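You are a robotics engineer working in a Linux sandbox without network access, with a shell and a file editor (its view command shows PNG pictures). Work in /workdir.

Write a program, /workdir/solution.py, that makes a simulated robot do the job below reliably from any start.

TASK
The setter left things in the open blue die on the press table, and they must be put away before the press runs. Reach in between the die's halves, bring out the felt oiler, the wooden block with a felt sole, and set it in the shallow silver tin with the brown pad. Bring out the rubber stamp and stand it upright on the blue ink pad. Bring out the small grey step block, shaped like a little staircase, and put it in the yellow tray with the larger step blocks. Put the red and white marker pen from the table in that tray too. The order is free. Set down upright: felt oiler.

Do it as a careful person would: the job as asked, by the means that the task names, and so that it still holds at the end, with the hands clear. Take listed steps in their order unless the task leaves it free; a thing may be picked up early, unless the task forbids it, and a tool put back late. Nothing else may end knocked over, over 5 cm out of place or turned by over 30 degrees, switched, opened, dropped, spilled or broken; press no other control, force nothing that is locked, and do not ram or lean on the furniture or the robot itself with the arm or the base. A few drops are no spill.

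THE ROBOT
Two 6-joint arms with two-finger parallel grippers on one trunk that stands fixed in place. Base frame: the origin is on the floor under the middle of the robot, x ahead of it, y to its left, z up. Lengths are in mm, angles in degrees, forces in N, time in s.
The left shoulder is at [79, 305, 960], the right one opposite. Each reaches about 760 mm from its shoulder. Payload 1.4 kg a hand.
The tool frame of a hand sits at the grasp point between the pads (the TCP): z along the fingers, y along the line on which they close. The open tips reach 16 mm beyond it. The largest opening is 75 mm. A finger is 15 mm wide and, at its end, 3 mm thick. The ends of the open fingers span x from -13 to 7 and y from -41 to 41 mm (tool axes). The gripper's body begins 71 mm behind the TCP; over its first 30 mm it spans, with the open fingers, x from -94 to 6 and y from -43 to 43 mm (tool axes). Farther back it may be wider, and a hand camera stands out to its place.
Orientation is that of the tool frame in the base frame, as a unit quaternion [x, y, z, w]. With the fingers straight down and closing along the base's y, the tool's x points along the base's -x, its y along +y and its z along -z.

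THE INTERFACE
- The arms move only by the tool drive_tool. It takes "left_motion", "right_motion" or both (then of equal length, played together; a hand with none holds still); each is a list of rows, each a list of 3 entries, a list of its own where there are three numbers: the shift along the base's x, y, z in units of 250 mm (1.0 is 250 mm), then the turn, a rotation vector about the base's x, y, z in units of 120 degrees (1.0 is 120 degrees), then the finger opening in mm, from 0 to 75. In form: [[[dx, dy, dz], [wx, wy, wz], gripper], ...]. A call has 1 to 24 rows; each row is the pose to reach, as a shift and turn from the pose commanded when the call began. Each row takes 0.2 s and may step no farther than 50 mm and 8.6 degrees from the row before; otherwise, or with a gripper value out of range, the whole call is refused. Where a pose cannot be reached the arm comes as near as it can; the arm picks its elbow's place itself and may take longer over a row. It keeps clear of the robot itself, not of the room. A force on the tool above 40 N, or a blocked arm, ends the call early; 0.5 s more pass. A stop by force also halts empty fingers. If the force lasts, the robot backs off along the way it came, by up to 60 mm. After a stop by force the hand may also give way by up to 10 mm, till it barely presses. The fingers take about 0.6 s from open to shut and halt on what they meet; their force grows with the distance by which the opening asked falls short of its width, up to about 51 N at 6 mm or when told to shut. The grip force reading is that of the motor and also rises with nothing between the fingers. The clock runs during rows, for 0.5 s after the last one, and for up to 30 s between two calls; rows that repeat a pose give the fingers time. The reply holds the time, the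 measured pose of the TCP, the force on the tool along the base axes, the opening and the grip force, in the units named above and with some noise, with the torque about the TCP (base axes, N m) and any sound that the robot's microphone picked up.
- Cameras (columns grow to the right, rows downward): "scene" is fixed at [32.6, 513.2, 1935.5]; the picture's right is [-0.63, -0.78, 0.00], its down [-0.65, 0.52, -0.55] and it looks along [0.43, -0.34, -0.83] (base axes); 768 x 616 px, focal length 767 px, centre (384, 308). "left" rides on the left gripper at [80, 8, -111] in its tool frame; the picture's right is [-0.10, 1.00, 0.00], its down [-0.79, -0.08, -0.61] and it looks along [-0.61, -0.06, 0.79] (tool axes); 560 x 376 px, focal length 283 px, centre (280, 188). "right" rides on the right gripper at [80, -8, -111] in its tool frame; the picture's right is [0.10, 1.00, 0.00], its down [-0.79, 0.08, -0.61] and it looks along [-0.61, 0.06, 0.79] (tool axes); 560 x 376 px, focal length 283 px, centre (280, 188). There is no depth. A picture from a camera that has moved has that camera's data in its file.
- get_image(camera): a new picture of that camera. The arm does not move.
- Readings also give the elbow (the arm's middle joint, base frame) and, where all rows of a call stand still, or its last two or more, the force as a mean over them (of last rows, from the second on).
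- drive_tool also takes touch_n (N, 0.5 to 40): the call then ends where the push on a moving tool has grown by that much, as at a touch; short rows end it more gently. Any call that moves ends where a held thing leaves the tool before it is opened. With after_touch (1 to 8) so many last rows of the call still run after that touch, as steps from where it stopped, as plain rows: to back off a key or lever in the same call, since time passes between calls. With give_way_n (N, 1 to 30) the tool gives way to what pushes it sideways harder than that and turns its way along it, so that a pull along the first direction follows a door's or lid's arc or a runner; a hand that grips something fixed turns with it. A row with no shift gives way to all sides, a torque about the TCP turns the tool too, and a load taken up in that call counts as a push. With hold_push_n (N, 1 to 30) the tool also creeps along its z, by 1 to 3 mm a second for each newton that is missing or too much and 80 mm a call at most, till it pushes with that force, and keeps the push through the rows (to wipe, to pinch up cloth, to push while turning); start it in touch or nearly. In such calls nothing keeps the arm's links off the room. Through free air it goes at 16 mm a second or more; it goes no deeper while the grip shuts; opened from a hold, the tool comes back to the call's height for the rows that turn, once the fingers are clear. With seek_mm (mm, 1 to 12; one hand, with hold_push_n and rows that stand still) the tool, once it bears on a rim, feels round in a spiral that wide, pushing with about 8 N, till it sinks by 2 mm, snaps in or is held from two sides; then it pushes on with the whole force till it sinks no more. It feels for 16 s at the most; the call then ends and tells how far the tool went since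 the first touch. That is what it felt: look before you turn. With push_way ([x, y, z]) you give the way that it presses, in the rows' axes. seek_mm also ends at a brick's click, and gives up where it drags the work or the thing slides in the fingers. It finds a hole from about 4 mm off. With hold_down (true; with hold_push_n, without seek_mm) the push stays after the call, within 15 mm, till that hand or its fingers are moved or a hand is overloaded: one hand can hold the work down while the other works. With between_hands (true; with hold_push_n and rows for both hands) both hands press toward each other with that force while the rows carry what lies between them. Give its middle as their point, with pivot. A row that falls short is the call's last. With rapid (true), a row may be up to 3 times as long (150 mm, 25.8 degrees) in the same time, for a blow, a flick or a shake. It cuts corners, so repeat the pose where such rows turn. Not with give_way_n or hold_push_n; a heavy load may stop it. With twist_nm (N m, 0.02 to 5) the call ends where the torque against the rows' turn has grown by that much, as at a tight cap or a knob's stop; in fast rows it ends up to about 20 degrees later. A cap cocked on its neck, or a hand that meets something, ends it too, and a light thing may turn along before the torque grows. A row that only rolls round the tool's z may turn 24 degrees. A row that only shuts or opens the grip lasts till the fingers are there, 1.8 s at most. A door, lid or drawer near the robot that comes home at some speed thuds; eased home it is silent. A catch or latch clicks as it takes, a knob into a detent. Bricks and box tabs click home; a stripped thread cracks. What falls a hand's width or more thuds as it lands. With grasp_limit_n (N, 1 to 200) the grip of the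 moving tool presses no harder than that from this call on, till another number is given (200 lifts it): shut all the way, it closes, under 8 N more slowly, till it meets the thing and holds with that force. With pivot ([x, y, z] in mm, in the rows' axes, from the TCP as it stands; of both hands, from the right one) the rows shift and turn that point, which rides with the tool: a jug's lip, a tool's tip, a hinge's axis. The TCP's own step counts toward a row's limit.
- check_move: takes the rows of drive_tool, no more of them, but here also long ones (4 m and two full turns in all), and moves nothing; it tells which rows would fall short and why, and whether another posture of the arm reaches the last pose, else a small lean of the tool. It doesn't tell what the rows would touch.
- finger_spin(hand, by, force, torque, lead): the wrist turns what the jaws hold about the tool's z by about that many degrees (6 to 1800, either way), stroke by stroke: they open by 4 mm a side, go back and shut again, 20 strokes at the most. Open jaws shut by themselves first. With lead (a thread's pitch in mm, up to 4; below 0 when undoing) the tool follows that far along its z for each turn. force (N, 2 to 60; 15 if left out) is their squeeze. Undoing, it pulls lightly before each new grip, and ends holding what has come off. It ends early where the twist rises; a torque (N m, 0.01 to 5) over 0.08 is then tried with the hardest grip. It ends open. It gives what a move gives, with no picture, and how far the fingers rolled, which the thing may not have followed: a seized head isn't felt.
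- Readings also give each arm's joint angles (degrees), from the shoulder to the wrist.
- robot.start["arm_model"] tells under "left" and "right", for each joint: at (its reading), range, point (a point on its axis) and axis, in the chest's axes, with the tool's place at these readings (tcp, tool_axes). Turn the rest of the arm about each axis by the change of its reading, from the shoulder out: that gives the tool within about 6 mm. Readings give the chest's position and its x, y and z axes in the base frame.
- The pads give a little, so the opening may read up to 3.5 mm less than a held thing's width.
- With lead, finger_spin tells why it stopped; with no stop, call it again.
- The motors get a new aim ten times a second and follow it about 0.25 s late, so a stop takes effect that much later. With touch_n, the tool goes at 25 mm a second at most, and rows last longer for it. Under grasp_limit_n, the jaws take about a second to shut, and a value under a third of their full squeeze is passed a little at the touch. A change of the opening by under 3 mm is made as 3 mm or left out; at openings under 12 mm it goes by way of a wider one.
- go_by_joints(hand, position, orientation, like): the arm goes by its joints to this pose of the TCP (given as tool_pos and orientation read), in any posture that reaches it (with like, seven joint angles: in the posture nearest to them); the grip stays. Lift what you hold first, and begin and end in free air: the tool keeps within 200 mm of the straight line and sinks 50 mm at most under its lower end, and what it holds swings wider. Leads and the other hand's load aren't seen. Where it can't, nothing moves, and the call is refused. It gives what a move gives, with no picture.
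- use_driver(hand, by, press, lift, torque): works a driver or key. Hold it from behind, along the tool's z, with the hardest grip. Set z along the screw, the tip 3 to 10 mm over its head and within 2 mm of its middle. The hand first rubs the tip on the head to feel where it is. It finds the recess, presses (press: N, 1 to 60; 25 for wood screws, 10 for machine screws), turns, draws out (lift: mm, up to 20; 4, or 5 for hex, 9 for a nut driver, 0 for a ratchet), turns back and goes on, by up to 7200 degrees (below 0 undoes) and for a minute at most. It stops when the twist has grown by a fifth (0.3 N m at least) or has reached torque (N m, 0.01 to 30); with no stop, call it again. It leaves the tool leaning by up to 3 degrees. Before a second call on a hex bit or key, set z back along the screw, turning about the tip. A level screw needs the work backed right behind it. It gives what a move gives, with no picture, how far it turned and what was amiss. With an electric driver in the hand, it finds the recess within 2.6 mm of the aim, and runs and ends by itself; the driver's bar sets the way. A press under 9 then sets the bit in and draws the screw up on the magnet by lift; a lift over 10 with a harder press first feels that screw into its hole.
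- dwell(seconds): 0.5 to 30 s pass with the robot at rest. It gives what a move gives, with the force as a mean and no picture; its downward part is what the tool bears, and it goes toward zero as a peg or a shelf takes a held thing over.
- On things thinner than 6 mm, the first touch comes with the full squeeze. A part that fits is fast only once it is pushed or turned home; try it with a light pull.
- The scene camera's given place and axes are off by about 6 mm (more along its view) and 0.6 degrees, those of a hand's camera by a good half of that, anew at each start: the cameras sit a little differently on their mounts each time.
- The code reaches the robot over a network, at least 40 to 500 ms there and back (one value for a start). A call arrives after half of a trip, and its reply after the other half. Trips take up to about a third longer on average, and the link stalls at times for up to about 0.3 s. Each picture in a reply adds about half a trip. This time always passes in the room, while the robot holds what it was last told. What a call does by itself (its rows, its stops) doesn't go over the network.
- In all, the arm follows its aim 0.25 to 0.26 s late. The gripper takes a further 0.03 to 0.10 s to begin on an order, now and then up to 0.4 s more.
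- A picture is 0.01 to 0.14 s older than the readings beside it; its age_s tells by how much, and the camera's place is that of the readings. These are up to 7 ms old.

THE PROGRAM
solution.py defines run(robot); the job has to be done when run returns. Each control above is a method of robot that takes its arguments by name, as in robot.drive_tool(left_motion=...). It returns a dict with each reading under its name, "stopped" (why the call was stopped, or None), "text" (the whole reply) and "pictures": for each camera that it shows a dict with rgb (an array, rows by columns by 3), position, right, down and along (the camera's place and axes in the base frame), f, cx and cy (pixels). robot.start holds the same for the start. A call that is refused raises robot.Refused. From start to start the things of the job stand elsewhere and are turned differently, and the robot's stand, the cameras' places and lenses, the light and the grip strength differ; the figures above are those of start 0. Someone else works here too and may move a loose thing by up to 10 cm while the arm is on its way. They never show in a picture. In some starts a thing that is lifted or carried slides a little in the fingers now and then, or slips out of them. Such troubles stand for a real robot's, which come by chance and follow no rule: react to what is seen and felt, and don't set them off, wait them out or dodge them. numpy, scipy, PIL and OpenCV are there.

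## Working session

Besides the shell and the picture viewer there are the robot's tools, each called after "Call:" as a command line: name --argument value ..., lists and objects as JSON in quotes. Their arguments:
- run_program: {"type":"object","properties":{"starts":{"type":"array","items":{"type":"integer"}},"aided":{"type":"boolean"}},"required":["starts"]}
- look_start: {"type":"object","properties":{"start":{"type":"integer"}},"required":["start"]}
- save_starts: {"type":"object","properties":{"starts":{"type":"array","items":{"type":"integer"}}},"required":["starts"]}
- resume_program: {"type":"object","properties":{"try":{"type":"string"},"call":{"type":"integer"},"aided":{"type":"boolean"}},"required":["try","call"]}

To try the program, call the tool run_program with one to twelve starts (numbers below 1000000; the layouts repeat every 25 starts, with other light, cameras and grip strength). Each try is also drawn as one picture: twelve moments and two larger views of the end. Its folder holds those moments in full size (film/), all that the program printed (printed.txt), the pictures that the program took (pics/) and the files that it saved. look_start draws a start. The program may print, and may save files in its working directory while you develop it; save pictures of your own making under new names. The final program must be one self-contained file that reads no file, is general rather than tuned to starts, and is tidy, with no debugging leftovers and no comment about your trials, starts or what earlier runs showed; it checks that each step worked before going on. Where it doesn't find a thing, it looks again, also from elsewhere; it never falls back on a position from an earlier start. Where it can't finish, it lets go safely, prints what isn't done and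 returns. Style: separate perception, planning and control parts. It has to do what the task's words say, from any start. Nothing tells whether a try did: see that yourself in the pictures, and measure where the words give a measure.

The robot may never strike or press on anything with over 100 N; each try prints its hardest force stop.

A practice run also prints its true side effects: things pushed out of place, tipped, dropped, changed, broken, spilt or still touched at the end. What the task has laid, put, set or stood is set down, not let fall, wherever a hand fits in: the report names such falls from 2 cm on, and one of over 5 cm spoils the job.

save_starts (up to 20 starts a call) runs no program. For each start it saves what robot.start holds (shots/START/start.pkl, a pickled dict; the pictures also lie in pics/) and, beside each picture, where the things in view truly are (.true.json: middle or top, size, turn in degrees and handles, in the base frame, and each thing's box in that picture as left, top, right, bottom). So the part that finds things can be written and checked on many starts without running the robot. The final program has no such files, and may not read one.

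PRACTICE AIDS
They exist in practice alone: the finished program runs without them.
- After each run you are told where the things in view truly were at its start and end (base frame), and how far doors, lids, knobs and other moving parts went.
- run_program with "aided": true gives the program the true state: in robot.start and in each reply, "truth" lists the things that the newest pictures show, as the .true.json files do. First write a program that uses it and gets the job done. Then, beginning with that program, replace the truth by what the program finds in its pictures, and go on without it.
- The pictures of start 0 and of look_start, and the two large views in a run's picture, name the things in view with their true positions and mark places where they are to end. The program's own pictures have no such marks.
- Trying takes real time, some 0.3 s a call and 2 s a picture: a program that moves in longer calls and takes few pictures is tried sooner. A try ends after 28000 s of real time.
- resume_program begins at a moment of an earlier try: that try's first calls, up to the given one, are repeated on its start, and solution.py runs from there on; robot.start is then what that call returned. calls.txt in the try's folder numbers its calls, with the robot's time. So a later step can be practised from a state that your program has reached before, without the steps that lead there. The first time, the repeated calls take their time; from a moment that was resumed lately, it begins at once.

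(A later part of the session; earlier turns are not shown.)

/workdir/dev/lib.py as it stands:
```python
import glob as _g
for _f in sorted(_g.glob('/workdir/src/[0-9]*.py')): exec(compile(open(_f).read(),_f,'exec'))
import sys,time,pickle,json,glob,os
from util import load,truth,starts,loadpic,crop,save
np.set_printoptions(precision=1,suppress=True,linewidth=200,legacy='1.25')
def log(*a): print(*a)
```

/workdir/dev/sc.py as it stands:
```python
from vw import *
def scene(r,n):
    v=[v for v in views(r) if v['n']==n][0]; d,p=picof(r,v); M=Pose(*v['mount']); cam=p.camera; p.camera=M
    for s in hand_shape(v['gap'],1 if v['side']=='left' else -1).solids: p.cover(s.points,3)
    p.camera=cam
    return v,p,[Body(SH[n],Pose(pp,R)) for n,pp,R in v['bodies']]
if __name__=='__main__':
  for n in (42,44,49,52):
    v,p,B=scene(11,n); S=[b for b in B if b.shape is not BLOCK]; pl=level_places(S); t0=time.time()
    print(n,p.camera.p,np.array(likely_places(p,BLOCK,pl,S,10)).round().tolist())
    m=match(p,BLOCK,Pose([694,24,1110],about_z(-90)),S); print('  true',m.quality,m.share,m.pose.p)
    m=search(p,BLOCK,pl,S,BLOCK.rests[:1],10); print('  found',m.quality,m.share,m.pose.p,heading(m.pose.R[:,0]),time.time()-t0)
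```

```bash
cd /workdir; cat src/50_planning.py src/60_control.py
```

```text
# ----------------------------------------------------------------------------
# Planning: where to look from, how to grip, where to set down and which way to go
# ----------------------------------------------------------------------------

# Places to set a thing down: its poses, their costs, the height from which it is lowered,
# the heights down to which the hand has to be free (the wish first), and how far it may lean.
Places = namedtuple("Places", "poses costs hover free lean")
Option = namedtuple("Option", "cost arm grip place")
RELEASE_PLAY = 12.0


def pointing(pitch, yaw):
    """The tool's orientation, raised by pitch from straight down and turned by yaw."""
    return about_z(yaw) @ turns(LEFT, 180 - np.asarray(pitch, float))


def backed_off(tool, share=1.0):
    """The pose from which the hand comes to a grip, and to which it withdraws.

    A level hand also nods there, unless it is high up: that lifts the camera under it.
    """
    level = ramp(-tool.R[..., 2, 0], 0.75, 0.95)
    low = 1 - ramp(tool.p[..., 2] - TABLE_HEIGHT - DIE_HEIGHT, 20, 45)
    return Pose(tool.p + share * (26 * UP - 60 * tool.R[..., 2]),
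                tool.R @ turns(LEFT, 12 * min(share, 1) * level * low))


def pick_poses(tool):
    return [tool, backed_off(tool, 0.4), backed_off(tool), tool.shifted(20 * UP)]


def strain(arm, joints):
    """The cost of postures; without end near the joints' limits and the stretched arm."""
    joints = joints - arm.error[:6]
    margin = np.minimum(joints - arm.linkage.low, arm.linkage.high - joints)
    base, _, elbow, _, swing, roll = np.moveaxis(joints, -1, 0)
    fine = (margin.min(-1) > 3) & (elbow > 27) & (np.abs(swing - 90) < 66) & (np.abs(base) < 110)
    cost = (3 * np.exp(-margin.clip(0) / 7).sum(-1) + 6 * np.exp((27 - elbow) / 9)
            + ((swing - 90) / 40) ** 2 + (roll / 110) ** 2)
    return np.where(fine, cost, np.inf)


def leeway(middles, radii, bodies):
    """How far each ball stays from the bodies, beyond what it has to."""
    points = middles.reshape(-1, 3)
    gaps = np.min([body.distance(points, 80.0) for body in bodies + [STAND]], axis=0)
    return gaps.reshape(middles.shape[:-1]) - radii - 8 * ramp(radii, 3, 20)


def clearances(arm, joints, hand, bodies):
    return leeway(*arm.balls_at(joints, hand), bodies)


def crowding(slack, radii):
    """The cost of the balls' leeway; without end where one has none."""
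    weights = 1.2 + 3 * ramp(radii, 12, 21)
    return np.where(slack.min(-1) > -0.5, np.exp(-slack.clip(0) / 7) @ weights, np.inf)


def cheapest(arm, tools, costs, passing, hand, bodies):
    """The tool poses that the arm can take and pass, best first, as (cost, index)."""
    costs = costs + strain(arm, arm.joints_for(tools))
    order, few = np.argsort(costs)[:min(np.isfinite(costs).sum(), 30000)], hand[::-5]
    bounds = np.full(len(costs), np.inf)
    for first in range(0, len(order), 3000):
        batch = order[first:first + 3000]
        middles = passing(tools[batch])[0].outward(few[:, :3])
        bounds[batch] = costs[batch] + 2.5 * crowding(leeway(middles, few[:, 3], bodies), few[:, 3])
    order, ready = np.argsort(bounds)[:min(np.isfinite(bounds).sum(), 3000)], []
    for first in range(0, len(order), 100):
        batch = order[first:first + 100]
        while ready and ready[0][0] < bounds[batch[0]] + 4 + first / 100:
            yield heapq.heappop(ready)
        joints = np.stack([arm.joints_for(poses) for poses in passing(tools[batch])], 1)
        strains = strain(arm, joints)
        fine = np.isfinite(strains).all(1)
        if fine.any():
            middles, radii = arm.balls_at(joints[fine], hand)
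            totals = (costs[batch[fine]] + strains[fine].max(1) - strains[fine, 0]
                      + crowding(leeway(middles, radii, bodies).min(1), radii))
            for total, index in zip(totals, batch[fine]):
                if np.isfinite(total):
                    heapq.heappush(ready, (total, index))
    yield from sorted(ready)


class FloorMap:
    """How far each point of a level surface is from its rim and from what stands on it."""

    CELL, CORNER, CELLS = 2.0, np.array([100.0, -1300.0]), (1300, 500)

    def __init__(self, bodies, level):
        free = np.zeros(self.CELLS, np.uint8)
        parts = [(body.pose.outward(solid.points), solid) for body in bodies for solid in body.shape.solids]
        for points, solid in sorted(parts, key=lambda part: part[0][:, 2].max()):
            top = points[:, 2].max()
            if top > level - 2.5 and points[:, 2].min() < level + 130:
                cv2.fillConvexPoly(free, cv2.convexHull(self._cells(points)),
                                   int(top < level + 2.5 and solid.paint != "black"))
        self.room = cv2.distanceTransform(free, cv2.DIST_L2, 3) * self.CELL

    def _cells(self, points):
        cells = ((points[..., :2] - self.CORNER) / self.CELL).round()
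        return cells.astype(np.int32)

    def room_at(self, points):
        cells = self._cells(points).clip(0, np.array(self.CELLS[::-1]) - 1)
        return self.room[cells[..., 1], cells[..., 0]]


class Planner:
    def __init__(self, room, arms):
        self.room, self.arms = room, arms

    def _free_places(self, kind, frame, points, rests, least, wanted):
        """Poses at the points of the frame that leave some room around the thing."""
        floor = FloorMap(self.room.bodies(kind), frame.outward(points[0])[2])
        points = frame.outward(points)
        points = points[floor.room_at(points) > least + 8]
        poses, costs = [], []
        for (rest, cost), yaw in itertools.product(rests, range(0, 360, 15)):
            trials = Pose(points, frame.R @ about_z(yaw)) @ rest
            clearance = floor.room_at(trials.outward(kind.skin)).min(-1)
            poses.append(trials[clearance > least])
            costs.append(cost + 10 * np.exp((least - clearance[clearance > least]) / wanted))
        return Pose.joined(poses), np.concatenate(costs)

    def goals(self, kind, home):
        """The places at which a thing counts as put away in its home."""
        frame = self.room.things[home].pose
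        if home is TRAY:
            rests = [kind.resting_on(sole) for sole in turns(AHEAD, np.arange(-120, 121, 10)) @ DOWN]
            heights = np.array([rest.outward(kind.middle)[2] for rest in rests])
            points = grid(range(-66, 67, 6), range(-96, 97, 4), [4])
            return Places(*self._free_places(kind, frame, points, list(zip(rests, heights - heights.min())),
                                             2, 6), hover=88, free=(10, 21, 32), lean=40)
        yaws = grid((0, 180) if home is INK_PAD else (0, 90, 180, 270), (-16, -8, 0, 8, 16))
        costs = (yaws[:, 1] / 8) ** 2 + 4 * (yaws[:, 0] % 180 > 0)
        return Places(frame @ Pose(home.solids[0].high * UP, about_z(yaws.sum(1))), costs,
                      hover=55, free=(0,), lean=40)

    def waysides(self, kind, near):
        """Free places on the table at which a thing can be left for another grip."""
        points = grid(TABLE_EDGE + np.array([50, 65, 80, 110, 150, 190]), range(-900, 901, 15), [0])
        rests = [(rest, 12 * (rest.R[2, 2] < 0.9)) for rest, _ in kind.rests[:3]]
        poses, costs = self._free_places(kind, self.room.press.pose, points, rests, 8, 12)
        return Places(poses, costs + np.linalg.norm(poses.p - near, axis=1) / 100,
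                      hover=55, free=(0,), lean=110)

    def is_free(self, arm, pose, margin=5.0):
        """Whether the arm can take the pose with some room to spare."""
        joints = arm.joints_for(pose)
        return bool(np.isfinite(strain(arm, joints))
                    and clearances(arm, joints, arm.balls(), self.room.bodies()).min() > margin)

    def below(self, point):
        """Where a thing that falls from the point comes to lie."""
        places = level_places([self.room.press])
        places = places[places[:, 2] < max(point[2], TABLE_HEIGHT + 5)]
        return places[np.linalg.norm((places - point)[:, :2], axis=1).argmin()] + 15 * UP

    def picks(self, arm, thing, most=36):
        """The best grips with which the arm can take the thing, as (cost, index)."""
        kind = thing.shape
        return list(itertools.islice(cheapest(
            arm, thing.pose @ kind.grips, kind.grip_costs, pick_poses,
            hand_balls(kind.opening(kind.widths.max())), self.room.bodies(kind)), most))

    def placings(self, arm, kind, grips, costs, places, width, free):
        """The ways to set a thing down with any of the grips, best first."""
        def passing(tool):
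            low = tool.shifted(free * UP)
            return [low, backed_off(low, 0.3), backed_off(low, 0.6), backed_off(low),
                    low.shifted(places.hover * 0.4 * UP), tool.shifted(places.hover * UP)]

        down = -np.einsum("pk,gk->pg", places.poses.R[:, 2], grips.R[..., 2])
        near = np.linalg.norm(places.poses.p - arm.linkage.points[0], axis=1)[:, None] < 720
        place, grip = np.nonzero((down > np.cos(np.radians(places.lean))) & near)
        totals = costs[grip] + places.costs[place] + 8 * (1 - down[place, grip])
        kept = np.argsort(totals)[:120000]
        place, grip = place[kept], grip[kept]
        for cost, k in cheapest(arm, places.poses[place] @ grips[grip], totals[kept], passing,
                                hand_balls(min(FULL_OPENING, width + RELEASE_PLAY)), self.room.bodies(kind)):
            yield Option(cost, arm, grip[k], places.poses[place[k]])

    def _options(self, thing, places):
        """The ways to bring the thing to one of the places in one grip, best first."""
        def with_arm(arm):
            kind, picks = thing.shape, self.picks(arm, thing, 150 if len(places.poses) < 100 else 36)
            if picks:
                costs, indices = map(np.array, zip(*picks))
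                for option in self.placings(arm, kind, kind.grips[indices], costs, places,
                                            kind.widths[indices].max(), places.free[0]):
                    yield option._replace(grip=indices[option.grip])

        return heapq.merge(*map(with_arm, self.arms), key=lambda option: option.cost)

    def first_move(self, thing, goals, stops):
        """The first grip of a way to the goals with so many stops on the table, or None."""
        if not stops:
            return next(self._options(thing, goals), None)
        tried, plans = [], []
        for option in self._options(thing, self.waysides(thing.shape, goals.poses.p.mean(0))):
            if any(far < 70 and angle < 35 for far, angle in map(option.place.apart, tried)):
                continue
            tried.append(option.place)
            rest = self.first_move(Body(thing.shape, option.place), goals, stops - 1)
            if rest:
                plans.append(option._replace(cost=option.cost + rest.cost))
            if len(plans) >= (4 if stops == 1 else 1) or len(tried) >= 16:
                break
        return min(plans, key=lambda option: option.cost, default=None)

    def lookouts(self, arm, thing, tool):
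        """At most one free pose well before a grip, with as much of the thing in view as may be."""
        share, nod = grid((2.0, 1.5), (0, 8, 16, 24)).T
        poses = Pose.joined([backed_off(tool, each) for each in share]) @ Pose(R=turns(LEFT, nod))
        sights = (poses @ arm.mount).inverse().outward(thing.corners)
        unseen = (np.abs(sights[..., :2]) > sights[..., 2:] * (0.85, 0.52)).any(-1).mean(-1)
        ranked = cheapest(arm, poses, 30 * unseen + nod / 8 - 4 * share, lambda pose: [pose],
                          hand_balls(FULL_OPENING), self.room.bodies())
        return [poses[k] for _, k in itertools.islice(ranked, 1)]

    def viewpoints(self, target, ignoring):
        """Poses from which a hand's camera sees the point, best first, as (arm, pose)."""
        options, bodies = [], self.room.bodies()
        spots = target + np.vstack([np.eye(3), -np.eye(3)]) * (25, 25, 12)
        for arm in [arm for arm in self.arms if arm.held] or self.arms:
            pitch, yaw, distance = grid(range(0, 80, 5), range(-45, 46, 15), range(210, 380, 32)).T
            R = pointing(pitch, yaw + heading(target - arm.linkage.points[0]))
            sight = R @ arm.mount.R @ unit(np.array([0, -0.33, 1]))
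            eyes = target - distance[:, None] * sight
            tools = Pose(eyes - R @ arm.mount.p, R)
            costs = (2 / np.maximum(-sight[:, 2], 0.05) + np.abs(distance - 240) / 30
                     + 6 * arm.parked + np.abs(yaw) / 30)
            for cost, k in itertools.islice(cheapest(
                    arm, tools, costs, lambda tool: [tool, tool.shifted(-15 * UP)], arm.balls(), bodies), 25):
                hidden = np.min([body.entry(eyes[k], spots) for body in self.room.bodies(ignoring)], 0) < 0.97
                options.append((cost + 25 * hidden.mean(), arm, tools[k]))
        return [option[1:] for option in sorted(options, key=lambda option: option[0])]

    def route(self, arm, goal):
        """A smooth, free path of joint angles from the arm's posture to the goal, or None."""
        start, hand, bodies = arm.joints, arm.balls(), self.room.bodies()
        random = np.random.default_rng(0)
        t = np.linspace(0, 1, 31)[:, None]
        line = start + t * (goal - start)
        bows = np.hstack([3 * t * (1 - t) ** 2, 3 * t ** 2 * (1 - t)])
        ends = clearances(arm, line[[0, -1]], hand, bodies)
        best = (np.inf, None)
        for spread, count in ((0, 1), (10, 30), (22, 40), (22, 40), (40, 60), (40, 60), (40, 60)):
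            bends = random.normal(size=(count, 2, 6)) + random.normal(size=(count, 1, 6))
            paths = line + bows @ (bends * spread * (0.5, 0.8, 0.8, 0.8, 0.3, 0.3))
            worst = strain(arm, paths[:, 2:-2]).max(1)
            paths = paths[np.isfinite(worst) | (spread == 0)]
            if not len(paths):
                continue
            tools = arm.pose_at(paths)
            gone = np.linalg.norm(np.diff(tools.p, axis=1, prepend=tools.p[:, :1]), axis=2).cumsum(1)[..., None]
            wanted = np.minimum(np.minimum(ends[0] + 0.2 * gone, ends[1] + 0.2 * (gone[:, -1:] - gone)), 22)
            slack = clearances(arm, paths, hand, bodies)
            short = (wanted - slack).max((1, 2)).clip(0)
            costs = gone[:, -1, 0] / 40 + short + np.abs(paths - line).max((1, 2)) / 10
            if arm.held:
                beyond = TABLE_EDGE + 50 - self.room.press.pose.inward(tools.p)[..., 0]
                costs += beyond.max(1).clip(0) / 5
            costs[(slack < np.minimum(wanted - 2, 5)).any((1, 2))] = np.inf
            k = costs.argmin()
            if costs[k] < best[0]:
                best = (costs[k], paths[k], short[k])
            if best[1] is not None and best[2] < (3 if spread < 20 else 8):
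                break
        return best[1]


# ----------------------------------------------------------------------------
# Control: driving one arm and its fingers
# ----------------------------------------------------------------------------

class Setback(Exception):
    """A step did not work out."""


class Hopeless(Setback):
    """A step failed in every way that there is to take it."""


class Arm:
    """One arm. error holds what the pictures tell of its joints' offsets and its shift."""

    ROW_LENGTH, ROW_ANGLE, MOST_ROWS = 38.0, 6.8, 22

    def __init__(self, robot, side):
        self.robot, self.side, self.mirror = robot, side, 1 if side == "left" else -1
        chest = Pose(robot.start["chest position"], np.array(robot.start["chest axes"]).T)
        self.linkage = Linkage(robot.start["arm_model"][side], chest)
        self.error, self.covariance = np.zeros(9), np.diag([1.5] + [1.7] * 5 + [7, 7, 3]) ** 2
        self.mount = self.stated_mount = self.held = self.lost_at = None
        self.mount_quality, self.opening, self.parked = -1.0, FULL_OPENING, False
        self._note(robot.start)
        self.last_seen = self.reading

    def _note(self, reply):
        self.reading = np.array(reply[f"{self.side}_joint angles"])[JOINTS]
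        self.gap = float(np.clip(reply[f"{self.side}_finger_gap"], 0, FULL_OPENING))
        self.force = np.array(reply[f"{self.side}_contact_force"])

    @property
    def joints(self):
        return self.reading + self.error[:6]

    @property
    def pose(self):
        return self.pose_at(self.joints)

    def pose_at(self, joints):
        return self.linkage.forward(joints).shifted(self.error[6:])

    def joints_for(self, poses):
        return self.linkage.inverse(poses.shifted(-self.error[6:]))

    def balls(self):
        """Balls that fill the hand and what it holds, in the tool frame."""
        if not self.held:
            return hand_balls(self.gap)
        skin = self.held.pose.outward(self.held.shape.skin[::2])
        return np.vstack([hand_balls(self.gap), np.c_[skin, np.full(len(skin), 3.0)]])

    def balls_at(self, joints, hand):
        middles, radii = self.linkage.balls(joints, hand)
        return middles + self.error[6:], radii

    def note_camera(self, stated):
        """Take the posture from a picture; gives how far the camera has crept since."""
        crept = np.linalg.norm((self.linkage.forward(self.reading) @ self.stated_mount).p - stated.p)
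        self.reading = self.linkage.inverse(stated @ self.stated_mount.inverse())
        return crept

    def camera_guess(self):
        """The camera's pose; it grows less sure as the arm moves between pictures."""
        doubt = 0.25 + 0.75 * ramp(np.abs(self.reading - self.last_seen).max(), 0, 60)
        self.covariance = self.covariance + np.diag(doubt * np.array([0.6] * 6 + [1.5] * 3)) ** 2
        self.last_seen, camera = self.reading, self.pose @ self.mount
        twists = np.vstack([self.linkage.twists(self.joints, camera.p - self.error[6:]), np.eye(3, 6)])
        return Guess(camera, twists, self.covariance)

    def correct(self, change, covariance):
        self.error, self.covariance = self.error + change, covariance

    def rest(self, seconds):
        self._note(self.robot.dwell(seconds=seconds))

    def _drive(self, shifts, spins, **options):
        """One call; tells whether it ran to its end, or else stopped at a touch."""
        rows = [[(shift / 250).tolist(), (spin / 120).tolist(), float(self.opening)]
                for shift, spin in zip(shifts, spins)]
        try:
            reply = self.robot.drive_tool(**{f"{self.side}_motion": rows}, **options)
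        except self.robot.Refused as refusal:
            raise Setback(f"the robot refused a move ({refusal})") from None
        self._note(reply)
        record(self, reply, len(rows))
        if self.held and self.gap < 8:
            lost, self.held, self.lost_at = self.held.shape, None, self.pose.p
            raise Setback(f"the {lost.name} slipped out of the fingers")
        if reply["stopped"] and "touch_n" in options and "as was asked" in reply["stopped"]:
            return False
        if reply["stopped"]:
            raise Setback(f"the {self.side} arm was stopped ({reply['stopped']})")
        return True

    def follow(self, path, pace=1.0, **options):
        """Go along a path of joint angles, easing in and out of every call."""
        self.parked = False
        path = path - self.error[:6]
        poses = self.linkage.forward(path)
        steps = poses[:-1].inverse() @ poses[1:]
        lengths, angles = Pose().apart(steps)
        effort = np.r_[0, np.maximum(lengths / self.ROW_LENGTH, angles / self.ROW_ANGLE).cumsum()]
        rows = max(2.0, effort[-1] * np.pi / 2 / pace + 1)
        calls = int(np.ceil(rows / self.MOST_ROWS))
        eased = (1 - np.cos(np.linspace(0, np.pi, int(np.ceil(rows / calls)) + 1))) / 2
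        for call in range(calls):
            marks = effort[-1] * (call + np.r_[eased, 1, 1]) / calls
            poses = self.linkage.forward(np.transpose([np.interp(marks, effort, angle) for angle in path.T]))
            if not self._drive(*poses[0].offset(poses[1:]), **options):
                return False
        return True

    def slide(self, target, pace=0.6, **options):
        """Move the tool in a straight line."""
        start = self.pose
        shift, spin = start.offset(target)
        shares = np.linspace(0, 1, 9)
        path = self.joints_for(Pose(start.p + shares[:, None] * shift,
                                    np.array([turn(share * spin) for share in shares]) @ start.R))
        if np.isnan(path).any():
            raise Setback(f"the {self.side} arm cannot reach that far")
        return self.follow(path, pace, **options)

    def settle(self, target, within=2.5):
        """Go to the target and work off what the soft joints leave between it and the tool."""
        for _ in range(5):
            distance, angle = self.pose.apart(target)
            if distance < within and angle < within:
                break
            self.slide(target)
        log("  settled", *self.pose.offset(target))
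        if self.pose.apart(target)[0] > within + 10:
            raise Setback(f"the {self.side} arm does not get to its aim")

    def lift(self, height):
        """Raise the tool; a load lets the joints sag, so this may take several goes."""
        start = self.pose
        for _ in range(6):
            self.slide(start.shifted((height + 8) * UP), pace=0.4)
            if self.pose.p[2] > start.p[2] + height:
                return
        raise Setback(f"the {self.side} hand does not come up")

    def lower(self, target, beyond):
        """Lower the tool until it bears on something; gives how far above the target that is."""
        for _ in range(8):
            height = self.pose.p[2]
            self.slide(target.shifted((min(height - target.p[2], 0) - 7) * UP), touch_n=14.0)
            above = self.pose.p[2] - target.p[2]
            log("  lower", round(above, 1), self.force)
            if height - self.pose.p[2] < 2 or above < -beyond:
                break
        return above

    def set_fingers(self, opening, **options):
        self.opening = opening
        self._drive(np.zeros((3, 3)), np.zeros((3, 3)), **options)
```

```bash
cd /workdir; cat src/70_task.py; cat dev/debug.py dev/mk.sh dev/rp.py
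```

```text
# ----------------------------------------------------------------------------
# The job
# ----------------------------------------------------------------------------

HOMES = {PEN: TRAY, BLOCK: TRAY, OILER: TIN, STAMP: INK_PAD}
PARKING_HEIGHT = TABLE_HEIGHT + 115
MOST_SETBACKS = 8


def is_home(thing, home):
    """Whether a thing lies in the tray, or stands upright on the pad that is meant for it."""
    if home.shape is TRAY:
        return bool(within(thing.middle, home))
    pose, pad = home.pose.inverse() @ thing.pose, home.shape.solids[0]
    sole = pose.outward(thing.shape.corners[thing.shape.corners[:, 2] < 5])
    return bool(pose.R[2, 2] > 0.98 and abs(pose.p[2] - pad.high[2]) < 8
                and (np.abs(sole[:, :2]) < pad.high[:2] + 3).all())


def level_pose(kind, pose, bodies):
    """The pose into which a thing settles when it is let go there."""
    rest = max((rest for rest, _ in kind.rests), key=lambda rest: rest.R[2] @ pose.R[2])
    middle, R = pose.outward(kind.middle), pose.R @ rest.R.T
    places = level_places(bodies)
    places = places[np.linalg.norm((places - middle)[:, :2], axis=1) < 30]
    bottom = pose.outward(kind.corners)[:, 2].min()
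    level = places[np.abs(places[:, 2] - bottom).argmin(), 2] if len(places) else bottom
    return Pose([*middle[:2], level], about_z(heading(R[:, 0]))) @ rest


class Job:
    def __init__(self, robot):
        self.arms = [Arm(robot, side) for side in ("left", "right")]
        self.eyes = Eyes(robot, self.arms)
        self.room = self.planner = None
        self.last_places = {}

    # -- moving about

    def parking_joints(self, arm):
        """A posture with the hand swung out to the side, out of the scene camera's way."""
        yaw = 80 * arm.mirror
        place = (arm.linkage.points[0] + 250 * about_z(yaw)[:, 0]) * (1, 1, 0) + PARKING_HEIGHT * UP
        return arm.joints_for(Pose(place, pointing(5, yaw)))

    def travel(self, arm, joints):
        path = self.planner.route(arm, joints)
        if path is None:
            raise Setback(f"there is no free way for the {arm.side} arm")
        arm.follow(path, 0.7 if arm.held else 1.0)

    def park(self, arms):
        for arm in arms:
            if not arm.parked:
                self.travel(arm, self.parking_joints(arm))
                arm.parked = True

    def go(self, arm, pose):
        """Bring a hand to a pose in free air, with the other arm out of its way."""
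        self.park([other for other in self.arms if other is not arm])
        self.travel(arm, arm.joints_for(pose))
        arm.settle(pose, 12)

    # -- looking

    def prepare(self):
        """Swing the arms aside, learn how the cameras sit, and find what is in view."""
        for arm in self.arms:
            if arm.gap < FULL_OPENING - 2:
                arm.set_fingers(FULL_OPENING)
            if arm.pose.p[2] < PARKING_HEIGHT - 10:
                arm.slide(arm.pose.shifted((PARKING_HEIGHT - arm.pose.p[2]) * UP), pace=1.0)
            self.eyes.learn_mount(arm)
            arm.follow(np.linspace(arm.joints, self.parking_joints(arm), 20))
            arm.parked = True
            if arm.mount_quality < 0.7:
                self.eyes.learn_mount(arm)
        if not any(self.eyes.find_press() for _ in range(3)):
            raise Setback("the press is not in view")
        self.room = self.eyes.room
        self.planner = Planner(self.room, self.arms)
        self.eyes.look_over_scene([kind for kind in LOOSE if kind is not BLOCK])

    def look_at(self, target, wanted, skip=0):
        """Point a hand's camera at a place; gives the match of the wanted thing there."""
        views = self.planner.viewpoints(target, wanted)
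        if not views:
            return NO_MATCH
        arm, pose = views[min(skip, len(views) - 1)]
        self.go(arm, pose)
        return self.eyes.look_from_hand(arm, [wanted], target).get(wanted, NO_MATCH)

    def forget(self, kind):
        if kind in self.room.things:
            self.last_places[kind] = self.room.things.pop(kind).middle

    def locate(self, kind):
        """Find a thing: where it was last, else by the scene camera, else on a tour."""
        def certain(result):
            if result.good and result.quality < (0.68 if kind.key else SURE):
                result = self.look_at(self.room.things[kind].middle, kind, 4)
            if not result.good:
                self.room.things.pop(kind, None)
            return result.good

        press, last = self.room.press.pose, self.last_places.get(kind)
        die = press.outward(grid([95], (-100, 0, 100), [DIE_HEIGHT + 20]))
        table = press.outward(grid((-90, -220), range(-480, 481, 160), [15]))
        first = [last] if last is not None else die if kind in (BLOCK, OILER, STAMP) else []
        if any(certain(self.look_at(place, kind)) for place in first):
            return
        self.park([arm for arm in self.arms if not arm.held])
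        if certain(self.eyes.look_over_scene([kind]).get(kind, NO_MATCH)):
            return
        self.room.handled.add(kind)
        tour = np.vstack([die, table] if kind in CARRIED else [table])
        tour = tour[np.argsort(np.linalg.norm(tour - (die[1] if last is None else last), axis=1))]
        if not any(certain(self.look_at(place, kind)) for place in tour):
            raise Hopeless(f"the {kind.name} is nowhere to be seen")

    # -- handling

    def aim(self, arm, kind, grip):
        """Bring the open hand before a thing, looking at it on the way; gives the pose to grip in."""
        planned = self.room.things[kind].pose
        tool = planned @ kind.grips[grip]
        arm.opening = kind.opening(kind.widths[grip])
        for lookout in self.planner.lookouts(arm, self.room.things[kind], tool) + [None]:
            self.go(arm, backed_off(tool) if lookout is None else lookout)
            if kind not in self.eyes.look_from_hand(arm, [kind]):
                self.forget(kind)
                raise Setback(f"the {kind.name} is not where it was")
            pose = self.room.things[kind].pose
            distance, angle = planned.apart(pose)
            if distance > 20 or angle > 12:
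                raise Setback(f"the {kind.name} lies otherwise than was planned for")
            tool = pose @ kind.grips[grip]
        return tool

    def pick(self, arm, kind, grip):
        """Take a thing with the given grip and draw it out into free air."""
        tool, width = self.aim(arm, kind, grip), kind.widths[grip]
        arm.settle(backed_off(tool, 0.55))
        self.room.handled.add(kind)
        if kind is PEN:
            arm.settle(backed_off(tool, 0.14), 3)
            arm.lower(tool, 8)
        else:
            arm.settle(tool)
        note("grip", arm, kind, tool)
        arm.set_fingers(0, grasp_limit_n=kind.squeeze)
        log("  gap", arm.gap, width)
        if not max(8, width - 19) < arm.gap < width + 19:
            raise Setback(f"the fingers missed the {kind.name}")
        tool = arm.pose
        held = tool.inverse() @ self.room.things.pop(kind).pose
        arm.held = Body(kind, held.shifted(-(held @ kind.grips[grip]).p[1] * LEFT))
        arm.lift(12)
        arm.settle(backed_off(tool), 10)

    def placing(self, arm, places):
        """The best tool pose at which the held thing rests at one of the places, or None."""
        nods = np.array([0, -4, 4, -8, 8])
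        grips = arm.held.pose.inverse() @ Pose(R=turns(LEFT, nods))
        for free in places.free:
            for option in self.planner.placings(arm, arm.held.shape, grips, (nods / 2) ** 2, places, arm.gap, free):
                log("  placing", free, round(option.cost, 1), option.place.p, nods[option.grip], arm.joints_for(option.place @ grips[option.grip]))
                return option.place @ grips[option.grip]
        return None

    def put_down(self, arm, find_places, look):
        """Carry the held thing over one of the places, look again, and set it down.

        Tells whether there was a place for it.
        """
        places = find_places()
        tool = self.placing(arm, places)
        for _ in range(4):
            if tool is None:
                return False
            self.go(arm, tool.shifted(places.hover * UP))
            look()
            places, before = find_places(), tool
            distance, angle = (tool @ arm.held.pose).apart(places.poses)
            tool = self.placing(arm, places._replace(costs=places.costs + np.minimum((distance + angle) / 6, 14)))
            if tool is not None and np.less(before.apart(tool), (30, 20)).all():
                break
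        else:
            raise Setback(f"the place for the {arm.held.shape.name} keeps changing")
        arm.settle(tool.shifted(places.hover * UP), 4)
        arm.settle(tool.shifted((places.hover - 42) * UP))
        if arm.lower(tool, 14) > places.free[-1] + 12:
            raise Setback(f"something is in the way of the {arm.held.shape.name}")
        self.release(arm)
        return True

    def release(self, arm):
        kind, tool = arm.held.shape, arm.pose
        note("release", arm, kind, arm.pose)
        self.room.put(kind, level_pose(kind, tool @ arm.held.pose, self.room.bodies()))
        arm.held = None
        arm.set_fingers(min(FULL_OPENING, arm.gap + RELEASE_PLAY + 3))
        arm.slide(backed_off(tool), pace=0.45)
        arm.set_fingers(FULL_OPENING)

    def carry_home(self, arm):
        """Set the held thing down in its home and look at it; tells whether the grip allowed that."""
        kind = arm.held.shape
        home = HOMES[kind]

        def look():
            if home not in self.eyes.look_from_hand(arm, [home]):
                self.forget(home)
                self.locate(home)

        if not self.put_down(arm, lambda: self.planner.goals(kind, home), look):
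            return False
        if home is TRAY:
            self.eyes.look_from_hand(arm)
        elif kind not in self.eyes.look_from_hand(arm, [kind]):
            self.forget(kind)
        return True

    def carry_aside(self, arm, wish):
        """Set the held thing down on the free table, as like the wished pose as may be."""
        kind = arm.held.shape

        def places():
            found = self.planner.waysides(kind, wish.p)
            distance, angle = wish.apart(found.poses)
            return found._replace(costs=found.costs + distance / 15 + angle / 8)

        def look():
            self.eyes.look_from_hand(arm)
            self.eyes.look_over_scene()

        if not self.put_down(arm, places, look):
            raise Setback(f"there is no room to set the {kind.name} down")

    def withdraw(self, arm):
        """Draw a hand that is among the things back into free air."""
        if not arm.held and arm.opening < 10:
            arm.set_fingers(min(FULL_OPENING, arm.gap + 30))
        if not self.planner.is_free(arm, arm.pose, 12):
            for pose in (backed_off(arm.pose), arm.pose.shifted(50 * UP), backed_off(arm.pose, 0.5)):
                if np.isfinite(strain(arm, arm.joints_for(pose))):
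                    arm.slide(pose)
                    break
        if not arm.held and arm.opening < FULL_OPENING:
            arm.set_fingers(FULL_OPENING)

    # -- the steps of the job

    def is_done(self, kind):
        things = self.room.things
        return kind in things and HOMES[kind] in things and is_home(things[kind], things[HOMES[kind]])

    def advance(self, kind):
        """Take the next step that brings a thing nearer to its home."""
        home = HOMES[kind]
        if home not in self.room.things:
            return self.locate(home)
        for arm in self.arms:
            if arm.held:
                return self.carry_home(arm) or self.carry_aside(arm, Pose(self.room.things[home].pose.p))
        if kind not in self.room.things:
            return self.locate(kind)
        thing, goals = self.room.things[kind], self.planner.goals(kind, home)
        for stops in range(3):
            move = self.planner.first_move(thing, goals, stops)
            if move:
                break
        else:
            self.forget(kind)
            raise Setback(f"no grip brings the {kind.name} to the {home.name}")
        log("PLAN", kind.name, stops, move.arm.side, round(move.cost, 1), move.place.p,
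            move.arm.joints_for(thing.pose @ kind.grips[move.grip]), move.arm.joints_for(move.place @ kind.grips[move.grip]))
        self.pick(move.arm, kind, move.grip)
        if stops:
            self.carry_aside(move.arm, move.place)

    def put_away(self, kind):
        """Bring one thing to its home, over stops on the table where one grip won't do."""
        setbacks = 0
        for _ in range(MOST_SETBACKS + 10):
            if self.is_done(kind) or setbacks > MOST_SETBACKS:
                break
            try:
                self.advance(kind)
            except Setback as setback:
                print(f"Setback: {setback}.")
                log("SETBACK", setback)
                setbacks += MOST_SETBACKS / 2 if isinstance(setback, Hopeless) else 1
                self.recover(kind)
        self.empty_hands()
        log("RESULT", kind.name, self.is_done(kind))

    def recover(self, kind):
        for arm in self.arms:
            if not arm.parked:
                with contextlib.suppress(Setback):
                    self.withdraw(arm)
            if arm.lost_at is not None:
                self.last_places[kind], arm.lost_at = self.planner.below(arm.lost_at), None

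    def empty_hands(self):
        """Set down whatever is still held, wherever that can be done."""
        for arm in self.arms:
            for _ in range(2):
                if arm.held:
                    with contextlib.suppress(Setback):
                        self.carry_aside(arm, Pose(self.planner.below(arm.pose.p)))
            if arm.held:
                with contextlib.suppress(Setback):
                    arm.lower(arm.pose.shifted((TABLE_HEIGHT - arm.pose.p[2]) * UP), 0)
                with contextlib.suppress(Setback):
                    if arm.held:
                        self.release(arm)

    def review(self):
        """Park the hands and check the places of all things in the scene picture."""
        for arm in self.arms:
            for _ in range(3):
                try:
                    self.park([arm])
                except Setback:
                    with contextlib.suppress(Setback):
                        self.withdraw(arm)
        self.eyes.look_over_scene()
        return [kind for kind in CARRIED if not self.is_done(kind)]


def run(robot):
    job = Job(robot)
    try:
        job.prepare()
    except Setback as setback:
        print(f"Nothing is done: {setback}.")
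        return
    left = CARRIED
    for _ in range(2):
        for kind in left:
            job.put_away(kind)
        left = job.review()
        if not left:
            print("All four things are put away.")
            break
    for kind in left:
        print(f"Not done: the {kind.name} is not in its place, the {HOMES[kind].name}.")

import pickle, time, traceback
np.set_printoptions(precision=1, suppress=True, linewidth=200)
_S = dict(t=0, truth={}, n=0, views=[], c0=time.process_time())
_NAMES = {"yellow tray": "parts tray", "oil tin": "oil pad tin"}
_LIMIT = 1500
_LOG = open("log.txt", "w")
def log(*a):
    print(f"[{_S['n']} {_S['t']:.0f}s]", *a, file=_LOG, flush=True)
    if str(a[0]).startswith(("RESULT", "cpu")): print(*a)
def record(arm, reply, rows):
    _S["t"] = reply["time_s"]
    extra = ""
    if arm.held and _true(arm.held.shape):
        c = _true(arm.held.shape); extra = f"held {arm.pose.inward(c[0]) - arm.held.middle} z {c[0][2]} {c[1:]}"
    log("    d", arm.side[0], rows, arm.pose.p, round(np.degrees(np.arccos(-arm.pose.R[2, 2]))), "F", arm.force, "gap", arm.gap, extra)
    if reply["stopped"] or reply.get("sound") or "out of reach" in reply["text"]:
        log("  !", reply["stopped"], reply.get("sound"), [l for l in reply["text"].split("\n") if "reach" in l])
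def _true(kind):
    return _S["truth"].get(_NAMES.get(kind.name, kind.name))
def note(what, arm, kind, tool):
    log(" ", what, kind.name, "tool", arm.pose.p, "true", _true(kind), "force", arm.force)
def trace(picture, room, arm, registered, seen):
    log("  view", arm.side, registered, "err", arm.error, [(k.name.split()[-1], (room.things[k].middle - _true(k)[0]).round().tolist() if _true(k) else room.things[k].middle.round().tolist()) for k in seen])
    _S["views"].append(dict(n=_S["n"], side=arm.side, camera=(np.array(picture.camera.p), np.array(picture.camera.R)), gap=arm.gap,
        mount=(np.array(arm.mount.p), np.array(arm.mount.R)), truth=dict(_S["truth"]), seen=[k.name for k in seen],
        held=arm.held and (arm.held.shape.name, np.array(arm.held.pose.p), np.array(arm.held.pose.R)),
        bodies=[(b.shape.name, np.array(b.pose.p), np.array(b.pose.R)) for b in room.bodies()]))
class _Spy:
    def __init__(s, r): s.r = r; s.start = r.start; s.Refused = r.Refused
    def __getattr__(s, name):
        def call(**kw):
            reply = getattr(s.r, name)(**kw); _S["n"] += 1
            for t in reply.get("truth") or []:
                if "centre" in t: _S["truth"][t["name"]] = (np.array(t["centre"]), t.get("yaw"), t.get("tilt"))
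            return reply
        return call
_run = run
class _Late(BaseException): pass
def _alarm(*a): raise _Late()
def run(robot):
    import os, signal, threading
    w = threading.Timer(_LIMIT + 60, os._exit, [3]); w.daemon = True; w.start()
    try: signal.signal(signal.SIGALRM, _alarm); signal.alarm(_LIMIT)
    except Exception as e: print("no alarm", e)
    t0 = time.time()
    try: _run(_Spy(robot))
    except (Exception, _Late): print(traceback.format_exc()[-1500:])
    signal.alarm(0); w.cancel()
    log("cpu", time.process_time() - _S["c0"], "real", time.time() - t0)
    pickle.dump(_S["views"], open("views.pkl", "wb"))
#!/bin/bash
cd /workdir; cat src/[0-9]*.py dev/debug.py > solution.py; python -c "import ast;ast.parse(open('solution.py').read())"
# replay the hand views of a run through the present perception
from st import *
TN={"yellow tray":"parts tray","oil tin":"oil pad tin"}
import lib
class Rob:
    def get_image(s,camera): return dict(pictures={camera:s.d})
def replay(r,show=True):
    V=views(r); room,arms,pl=state(r,V[0]['n']); rob=Rob(); eyes=Eyes(rob,arms); eyes.room=room; out=[]; G=lib.__dict__; msgs=[]
    G['log']=lambda *a: msgs.append(' '.join(map(str,a))); G['trace']=lambda p,rm,a,reg,seen: msgs.append(('reg',reg,p))
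    for a in arms: a.error=np.zeros(9)
    st=V[0]['truth']['rubber stamp'][0]; off=room.press.pose.p-(st-(90,0,249)); prev=V[0]; NV=[]
    for v in V:
        a=arms[v['side']=='right']; rob.d,_=picof(r,v); a.mount=Pose(*v['mount']); a.gap=v['gap']
        a.stated_mount=Pose([80,8*a.mirror,-111],a.mount.R)
        a.stated_mount=stated(r,a); a.note_camera(Picture(rob.d).camera)
        rec={SH[k]:Pose(p,Rm) for k,p,Rm in v['bodies'] if SH[k] in LOOSE}
        a.held=v['held'] and Body(SH[v['held'][0]],Pose(*v['held'][1:]))
        for k in LOOSE:
            t=v['truth'].get(TN.get(k.name,k.name))
            if k not in rec or (a.held and a.held.shape is k): room.things.pop(k,None)
            elif k in room.things and t is not None and np.linalg.norm(room.things[k].middle-t[0]-off)>40 or k not in room.things and k.name not in v['seen']: room.put(k,rec[k])
        room.blocks=[Body(LARGE_BLOCK,Pose(p,Rm)) for k,p,Rm in v['bodies'] if k==LARGE_BLOCK.name]
        wanted=[SH[k] for k in v['seen'] if SH[k] in CARRIED][-1:] if not a.held else []
        near=rec[wanted[0]].p if wanted else None
        eyes._find_blocks=lambda *a: None
        msgs.clear(); seen=eyes.look_from_hand(a,wanted,near); reg=[m for m in msgs if m[0]=='reg'][0]; p=reg[2]
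        es=[]
        for k in seen:
            t=v['truth'].get(TN.get(k.name,k.name))
            if t is not None:
                e=room.things[k].middle-t[0]-off; ya=wrapped(heading(room.things[k].pose.R[:,0])-t[1],180)
                es.append(f"{k.name.split()[-1]} {seen[k].quality:.2f}/{seen[k].share:.1f} {e[0]:.0f},{e[1]:.0f},{ya:.0f}°")
                if k in wanted: out.append((r,v['n'],k.name,*e[:2],ya))
        for k in wanted:
            if k not in seen: es.append('MISSED '+k.name); out.append((r,v['n'],k.name,np.nan,np.nan,np.nan))
        if show: print(v['n'],v['side'][0],[m.split()[1] for m in msgs if type(m) is str and 'register' in m],[m[7:] for m in msgs if type(m) is str and ('grip' in m or 'miss' in m)],' | '.join(es),flush=True)
        NV.append(dict(v,camera=(np.array(p.camera.p),np.array(p.camera.R)),seen=[k.name for k in seen],held=a.held and (a.held.shape.name,np.array(a.held.pose.p),np.array(a.held.pose.R)),bodies=[(b.shape.name,np.array(b.pose.p),np.array(b.pose.R)) for b in room.bodies()]))
    pickle.dump(NV,open(rundir(r)+'/replay.pkl','wb'))
    return out
_st={}
def stated(r,a):
    if (r,a.side) not in _st:
        s=int(rundir(r).split('start')[-1]); d=load(s if os.path.exists(f'/workdir/shots/{s}') else s%25); b=Arm(R(d),a.side)
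        _st[r,a.side]=b.pose.inverse()@Picture(d['pictures'][a.side]).camera
    return _st[r,a.side]
if __name__=='__main__':
    O=[o for r in sys.argv[1].split(',') for o in replay(r,len(sys.argv)<3)]
    for k in CARRIED:
        e=np.abs(np.array([o[3:] for o in O if o[2]==k.name]).reshape(-1,3))
        if len(e): print(k.name,len(e),'missed',np.isnan(e[:,0]).sum(),'median',np.nanmedian(e,0),'p90',np.nanpercentile(e,90,0),'max',np.nanmax(e,0))
```

```bash
cd /workdir/dev; cat vw.py st.py lib.py lg.sh ed.py; ls ../runs | tail -20
```

```text
# usage: vw.py run n1,n2,.. [cols] [scale] [overlay]
from lib import *
from PIL import Image
SH={k.name:k for k in (*LOOSE,LARGE_BLOCK,PRESS)}
def rundir(r):
    a,_,b=str(r).partition(':'); return glob.glob(f'/workdir/runs/{int(a):03d}_start{b}*')[0]
def views(r): return pickle.load(open(rundir(r)+('/replay.pkl' if os.environ.get('RP') else '/views.pkl'),'rb'))
def handfiles(r): return sorted(f for f in glob.glob(rundir(r)+'/pics/*.png') if not os.path.basename(f).startswith('000'))
def picof(r,v):
    calls=[l for l in open(rundir(r)+'/calls.txt')]
    k=sum('get_image' in l for l in calls if l.split()[0].rstrip(':.').isdigit() and int(l.split()[0].rstrip(':.'))<=v['n'])
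    f=handfiles(r)[k-1]; assert v['side'] in f,(f,v['side'])
    d=loadpic(f); p=Picture(d); p.camera=Pose(*v['camera']); return d,p
def draw(r,v,k=1.0,ov=1):
    d,p=picof(r,v); a=((d['rgb']/255.)**.75*255).astype(np.uint8); a=cv2.resize(a,None,fx=k,fy=k,interpolation=cv2.INTER_CUBIC)
    B=[Body(SH[n],Pose(pp,R)) for n,pp,R in v['bodies']]
    if v['held']: B.append(Body(SH[v['held'][0]],p.camera@Pose(*v['mount']).inverse()@Pose(*v['held'][1:])))
    for b in B if ov else []:
        o=Outline.of_shape(p,b.shape,Guess(b.pose),[c for c in B if c is not b],most=400)
        if len(o):
            c=(0,255,0) if b.shape.name in v['seen'] else (255,0,255) if v['held'] and b is B[-1] else (255,160,0)
            for u in o.drawn(p)[1]: cv2.circle(a,tuple(((u+.5)*k).astype(int)),0 if k<1.3 else 1,c,-1)
    a=np.ascontiguousarray(a[::-1,::-1]); cv2.putText(a,str(v['n']),(5,18),0,.6,(255,255,0)); return a
if __name__=='__main__':
    r=sys.argv[1]; V={v['n']:v for v in views(r)}; ns=eval('['+sys.argv[2]+']'); cols=int(sys.argv[3]) if len(sys.argv)>3 else 2
    k=float(sys.argv[4]) if len(sys.argv)>4 else 1.; ov=int(sys.argv[5]) if len(sys.argv)>5 else 1
    ims=[draw(r,V[n],k,ov) for n in ns]; ims+=[0*ims[0]]*(-len(ims)%cols)
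    save(np.vstack([np.hstack(ims[i:i+cols]) for i in range(0,len(ims),cols)]),'/workdir/dev/a.png')
# planner state from a recorded view
from sc import *
import re
class R:
    def __init__(s,d): s.start=d
def errors(r):
    E={}
    for l in open(rundir(r)+'/log.txt'):
        m=re.match(r'\[(\d+) \d+s\]\s+view (\w+) \w+ err \[([^]]*)\]',l)
        if m: E[int(m[1])]=(m[2],np.array(m[3].split(),float))
    return E
def state(r,n):
    s=int(rundir(r).split('start')[-1]); d=load(s if os.path.exists(f'/workdir/shots/{s}') else s%25); arms=[Arm(R(d),h) for h in('left','right')]
    V=views(r); v=[v for v in V if v['n']==n][0]; B=[Body(SH[k],Pose(p,Rm)) for k,p,Rm in v['bodies']]
    room=Room(B[0])
    for b in B[1:]:
        if b.shape is LARGE_BLOCK: room.blocks.append(b)
        else: room.things[b.shape]=b
    for a in arms:
        a.mount=Pose([80,8*a.mirror,-111],np.array([[-.098*a.mirror,-.787,-.609],[.995,-.078*a.mirror,-.06*a.mirror],[0,-.612,.791]]))
        for k,(side,e) in errors(r).items():
            if k<=n and side==a.side: a.error=e
        if a.side==v['side']:
            a.mount=Pose(*v['mount']); a.reading=a.joints_for(Pose(*v['camera'])@a.mount.inverse())-a.error[:6]; a.gap=v['gap']
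            if v['held']: a.held=Body(SH[v['held'][0]],Pose(*v['held'][1:]))
    return room,arms,Planner(room,arms)
def lean(T): return np.degrees(np.arccos(-T.R[...,2,2])).round()
import glob as _g
for _f in sorted(_g.glob('/workdir/src/[0-9]*.py')): exec(compile(open(_f).read(),_f,'exec'))
import sys,time,pickle,json,glob,os
from util import load,truth,starts,loadpic,crop,save
np.set_printoptions(precision=1,suppress=True,linewidth=200,legacy='1.25')
def log(*a): print(*a)
#!/bin/bash
grep -v "  see \|large\|    d \|settled\|register\|mount\|lower" /workdir/runs/$1*/log.txt | sed 's/err \[[^]]*\]//' | cut -c1-${2:-210}
def sub(f,a,b):
    f='/workdir/src/'+f if '/' not in f else f
    s=open(f).read(); assert s.count(a)==1,(f,s.count(a),a); open(f,'w').write(s.replace(a,b,1))
def between(f,a,b,new):
    f='/workdir/src/'+f if '/' not in f else f
    s=open(f).read(); i=s.index(a); j=s.index(b,i) if b else len(s); open(f,'w').write(s[:i]+new+s[j:])
002_start1
004_start0
005_start0
006_start0
007_start25
008_start25
009_start0
010_start2
011_start2
012_start2
012_start4
013_start0
013_start7
```

```bash
cd /workdir/dev; export OMP_NUM_THREADS=1 OPENBLAS_NUM_THREADS=1; time timeout 500 python rp.py 13:7 2>&1 | cut -c1-220
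```

```text
13 r ['0.66'] [] pen 0.95/0.8 2,-10,-1°
15 r ['0.89'] [] pad 0.76/0.3 6,-9,-1° | pen 0.95/0.9 1,-10,-1°
32 r [] ['0.88 0.76 1 [-1.3  0.   1.8] [ 0.1 -0.7 -0.2]'] tray 0.92/0.5 -7,-11,0°
34 r ['0.66'] ['0.92 0.95 1 [-0.4  0.3  0.5] [ 0.1 -0.2 -0.3]'] 
37 r ['0.89'] ['0.85 0.94 1 [ 0.  0. -0.] [-0.1  0.   0. ]'] tray 0.94/0.5 -2,-3,1°
50 r ['0.52'] ['marker pen 0.0 0.0'] tray 0.94/0.4 0,2,1° | pen 0.92/0.8 -5,4,1°
52 r ['0.81'] ['small step block 0.0 0.0'] block 0.68/1.0 -25,2,-5°
54 r ['0.72'] [] block 0.78/1.0 5,-1,1°
57 r ['0.72'] [] block 0.68/1.0 -16,0,3°
62 r ['0.77'] ['small step block 0.56 0.72'] block 0.79/1.0 -10,-4,-15°
66 r ['0.77'] ['small step block 0.37 0.39'] MISSED small step block
69 r ['0.73'] [] block 0.83/1.0 2,-0,0°
71 r ['0.73'] [] block 0.68/1.0 -23,0,1°
73 r ['0.81'] ['small step block 0.61 0.79'] block 0.73/1.0 -63,-5,-88°
89 r ['0.9'] ['0.62 0.99 9 [-12.6  -2.8   5.9] [ -1.9 -24.3  -0.6]'] tray 0.98/0.5 -3,-4,1° | pen 0.77/0.5 -5,-4,3°
91 r ['0.9'] ['0.88 1.0 1 [-0.  -0.2  0. ] [-0.1  0.1 -0.3]'] tray 0.98/0.5 4,-4,2°
100 r ['0.86'] ['small step block 0.0 0.0'] tray 0.98/0.4 5,-4,1° | pen 0.91/0.9 2,-2,2° | MISSED small step block
102 r ['0.76'] ['felt oiler 0.0 0.0'] oiler 0.91/1.0 7,6,-2°
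104 r ['0.73'] [] oiler 0.90/0.8 -1,2,3°
106 r ['0.74'] [] oiler 0.88/1.0 3,2,4°
108 r ['0.72'] [] oiler 0.81/0.6 -1,1,1°
122 r ['0.74'] ['0.67 0.99 9 [ 0.   0.2 -0. ] [-0.2 -0.3 -0. ]'] 
135 l ['0.87'] ['felt oiler 0.0 0.0'] tin 0.91/0.4 -6,-4,1° | oiler 0.92/1.0 -7,-5,1°
137 l ['0.88'] [] oiler 0.93/1.0 -7,-5,1°
147 l ['0.9'] ['0.87 1.0 1 [-0.  -0.1  0. ] [ 0.2 -0.1 -0. ]'] tray 0.95/0.4 10,-5,7° | tin 0.96/0.5 -5,-7,1°
160 l ['0.91'] ['felt oiler 0.0 0.0'] tray 0.93/0.6 16,-17,2° | tin 0.74/0.9 -5,-6,1° | oiler 0.89/1.0 -4,-8,2°
165 r ['0.82'] ['rubber stamp 0.0 0.0'] stamp 0.81/1.0 -1,2,2°
168 r ['0.49'] [] stamp 0.77/0.5 4,2,3°
171 r ['0.46'] [] stamp 0.83/0.4 13,1,4°
187 r ['0.85'] ['0.73 0.83 9 [ 0.1 -0.1 -0.8] [-0.3 -0.  -0. ]'] 
199 r ['0.87'] ['rubber stamp 0.0 0.0'] pad 0.76/1.0 0,-2,0° | tin 0.65/0.4 -4,-3,-0° | stamp 0.62/1.0 1,-5,1°
202 r ['0.87'] [] tray 0.92/0.3 20,-0,1° | pad 0.85/0.8 -2,-3,0° | tin 0.68/0.4 -7,-4,3° | oiler 0.91/0.5 -6,-1,0° | stamp 0.84/0.6 1,-5,2°
210 r ['0.67'] ['0.82 0.92 1 [-0.2  0.1  0.6] [-0.2 -0.1  0.2]'] tray 0.92/0.3 7,-3,0° | pad 0.83/0.5 -1,-6,1° | tin 0.87/0.4 -5,-5,2° | pen 0.95/0.6 0,1,1°
218 r ['0.88'] [] tray 0.93/0.5 7,-4,1° | pad 0.63/0.8 -4,-3,-1° | tin 0.88/0.4 -6,-4,2° | pen 0.90/0.6 -1,-1,1° | oiler 0.85/0.6 -3,-1,2° | block 0.65/0.3 20,-12,8°
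marker pen 3 missed 0 median [ 2.4 10.   0.7] p90 [ 4.7 10.3  1. ] max [ 5.3 10.4  1.1]
small step block 10 missed 2 median [18.2  1.4  3.8] p90 [36.   7.1 37.2] max [62.6 11.8 88.5]
felt oiler 7 missed 0 median [4.  5.1 1.5] p90 [7.1 6.5 3.3] max [7.4 8.  3.5]
rubber stamp 5 missed 0 median [1.  1.8 1.7] p90 [9.5 4.8 3.3] max [13.4  4.9  3.6]
real	1m17.203s
user	1m15.918s
sys	0m0.809s
```

```bash
cd /workdir/dev; export OMP_NUM_THREADS=1; RP=1 python vw.py 13:7 52,54,57,62,66,69,71,73,165,168,171,100 3 1 1
```

```text
(no output)
```

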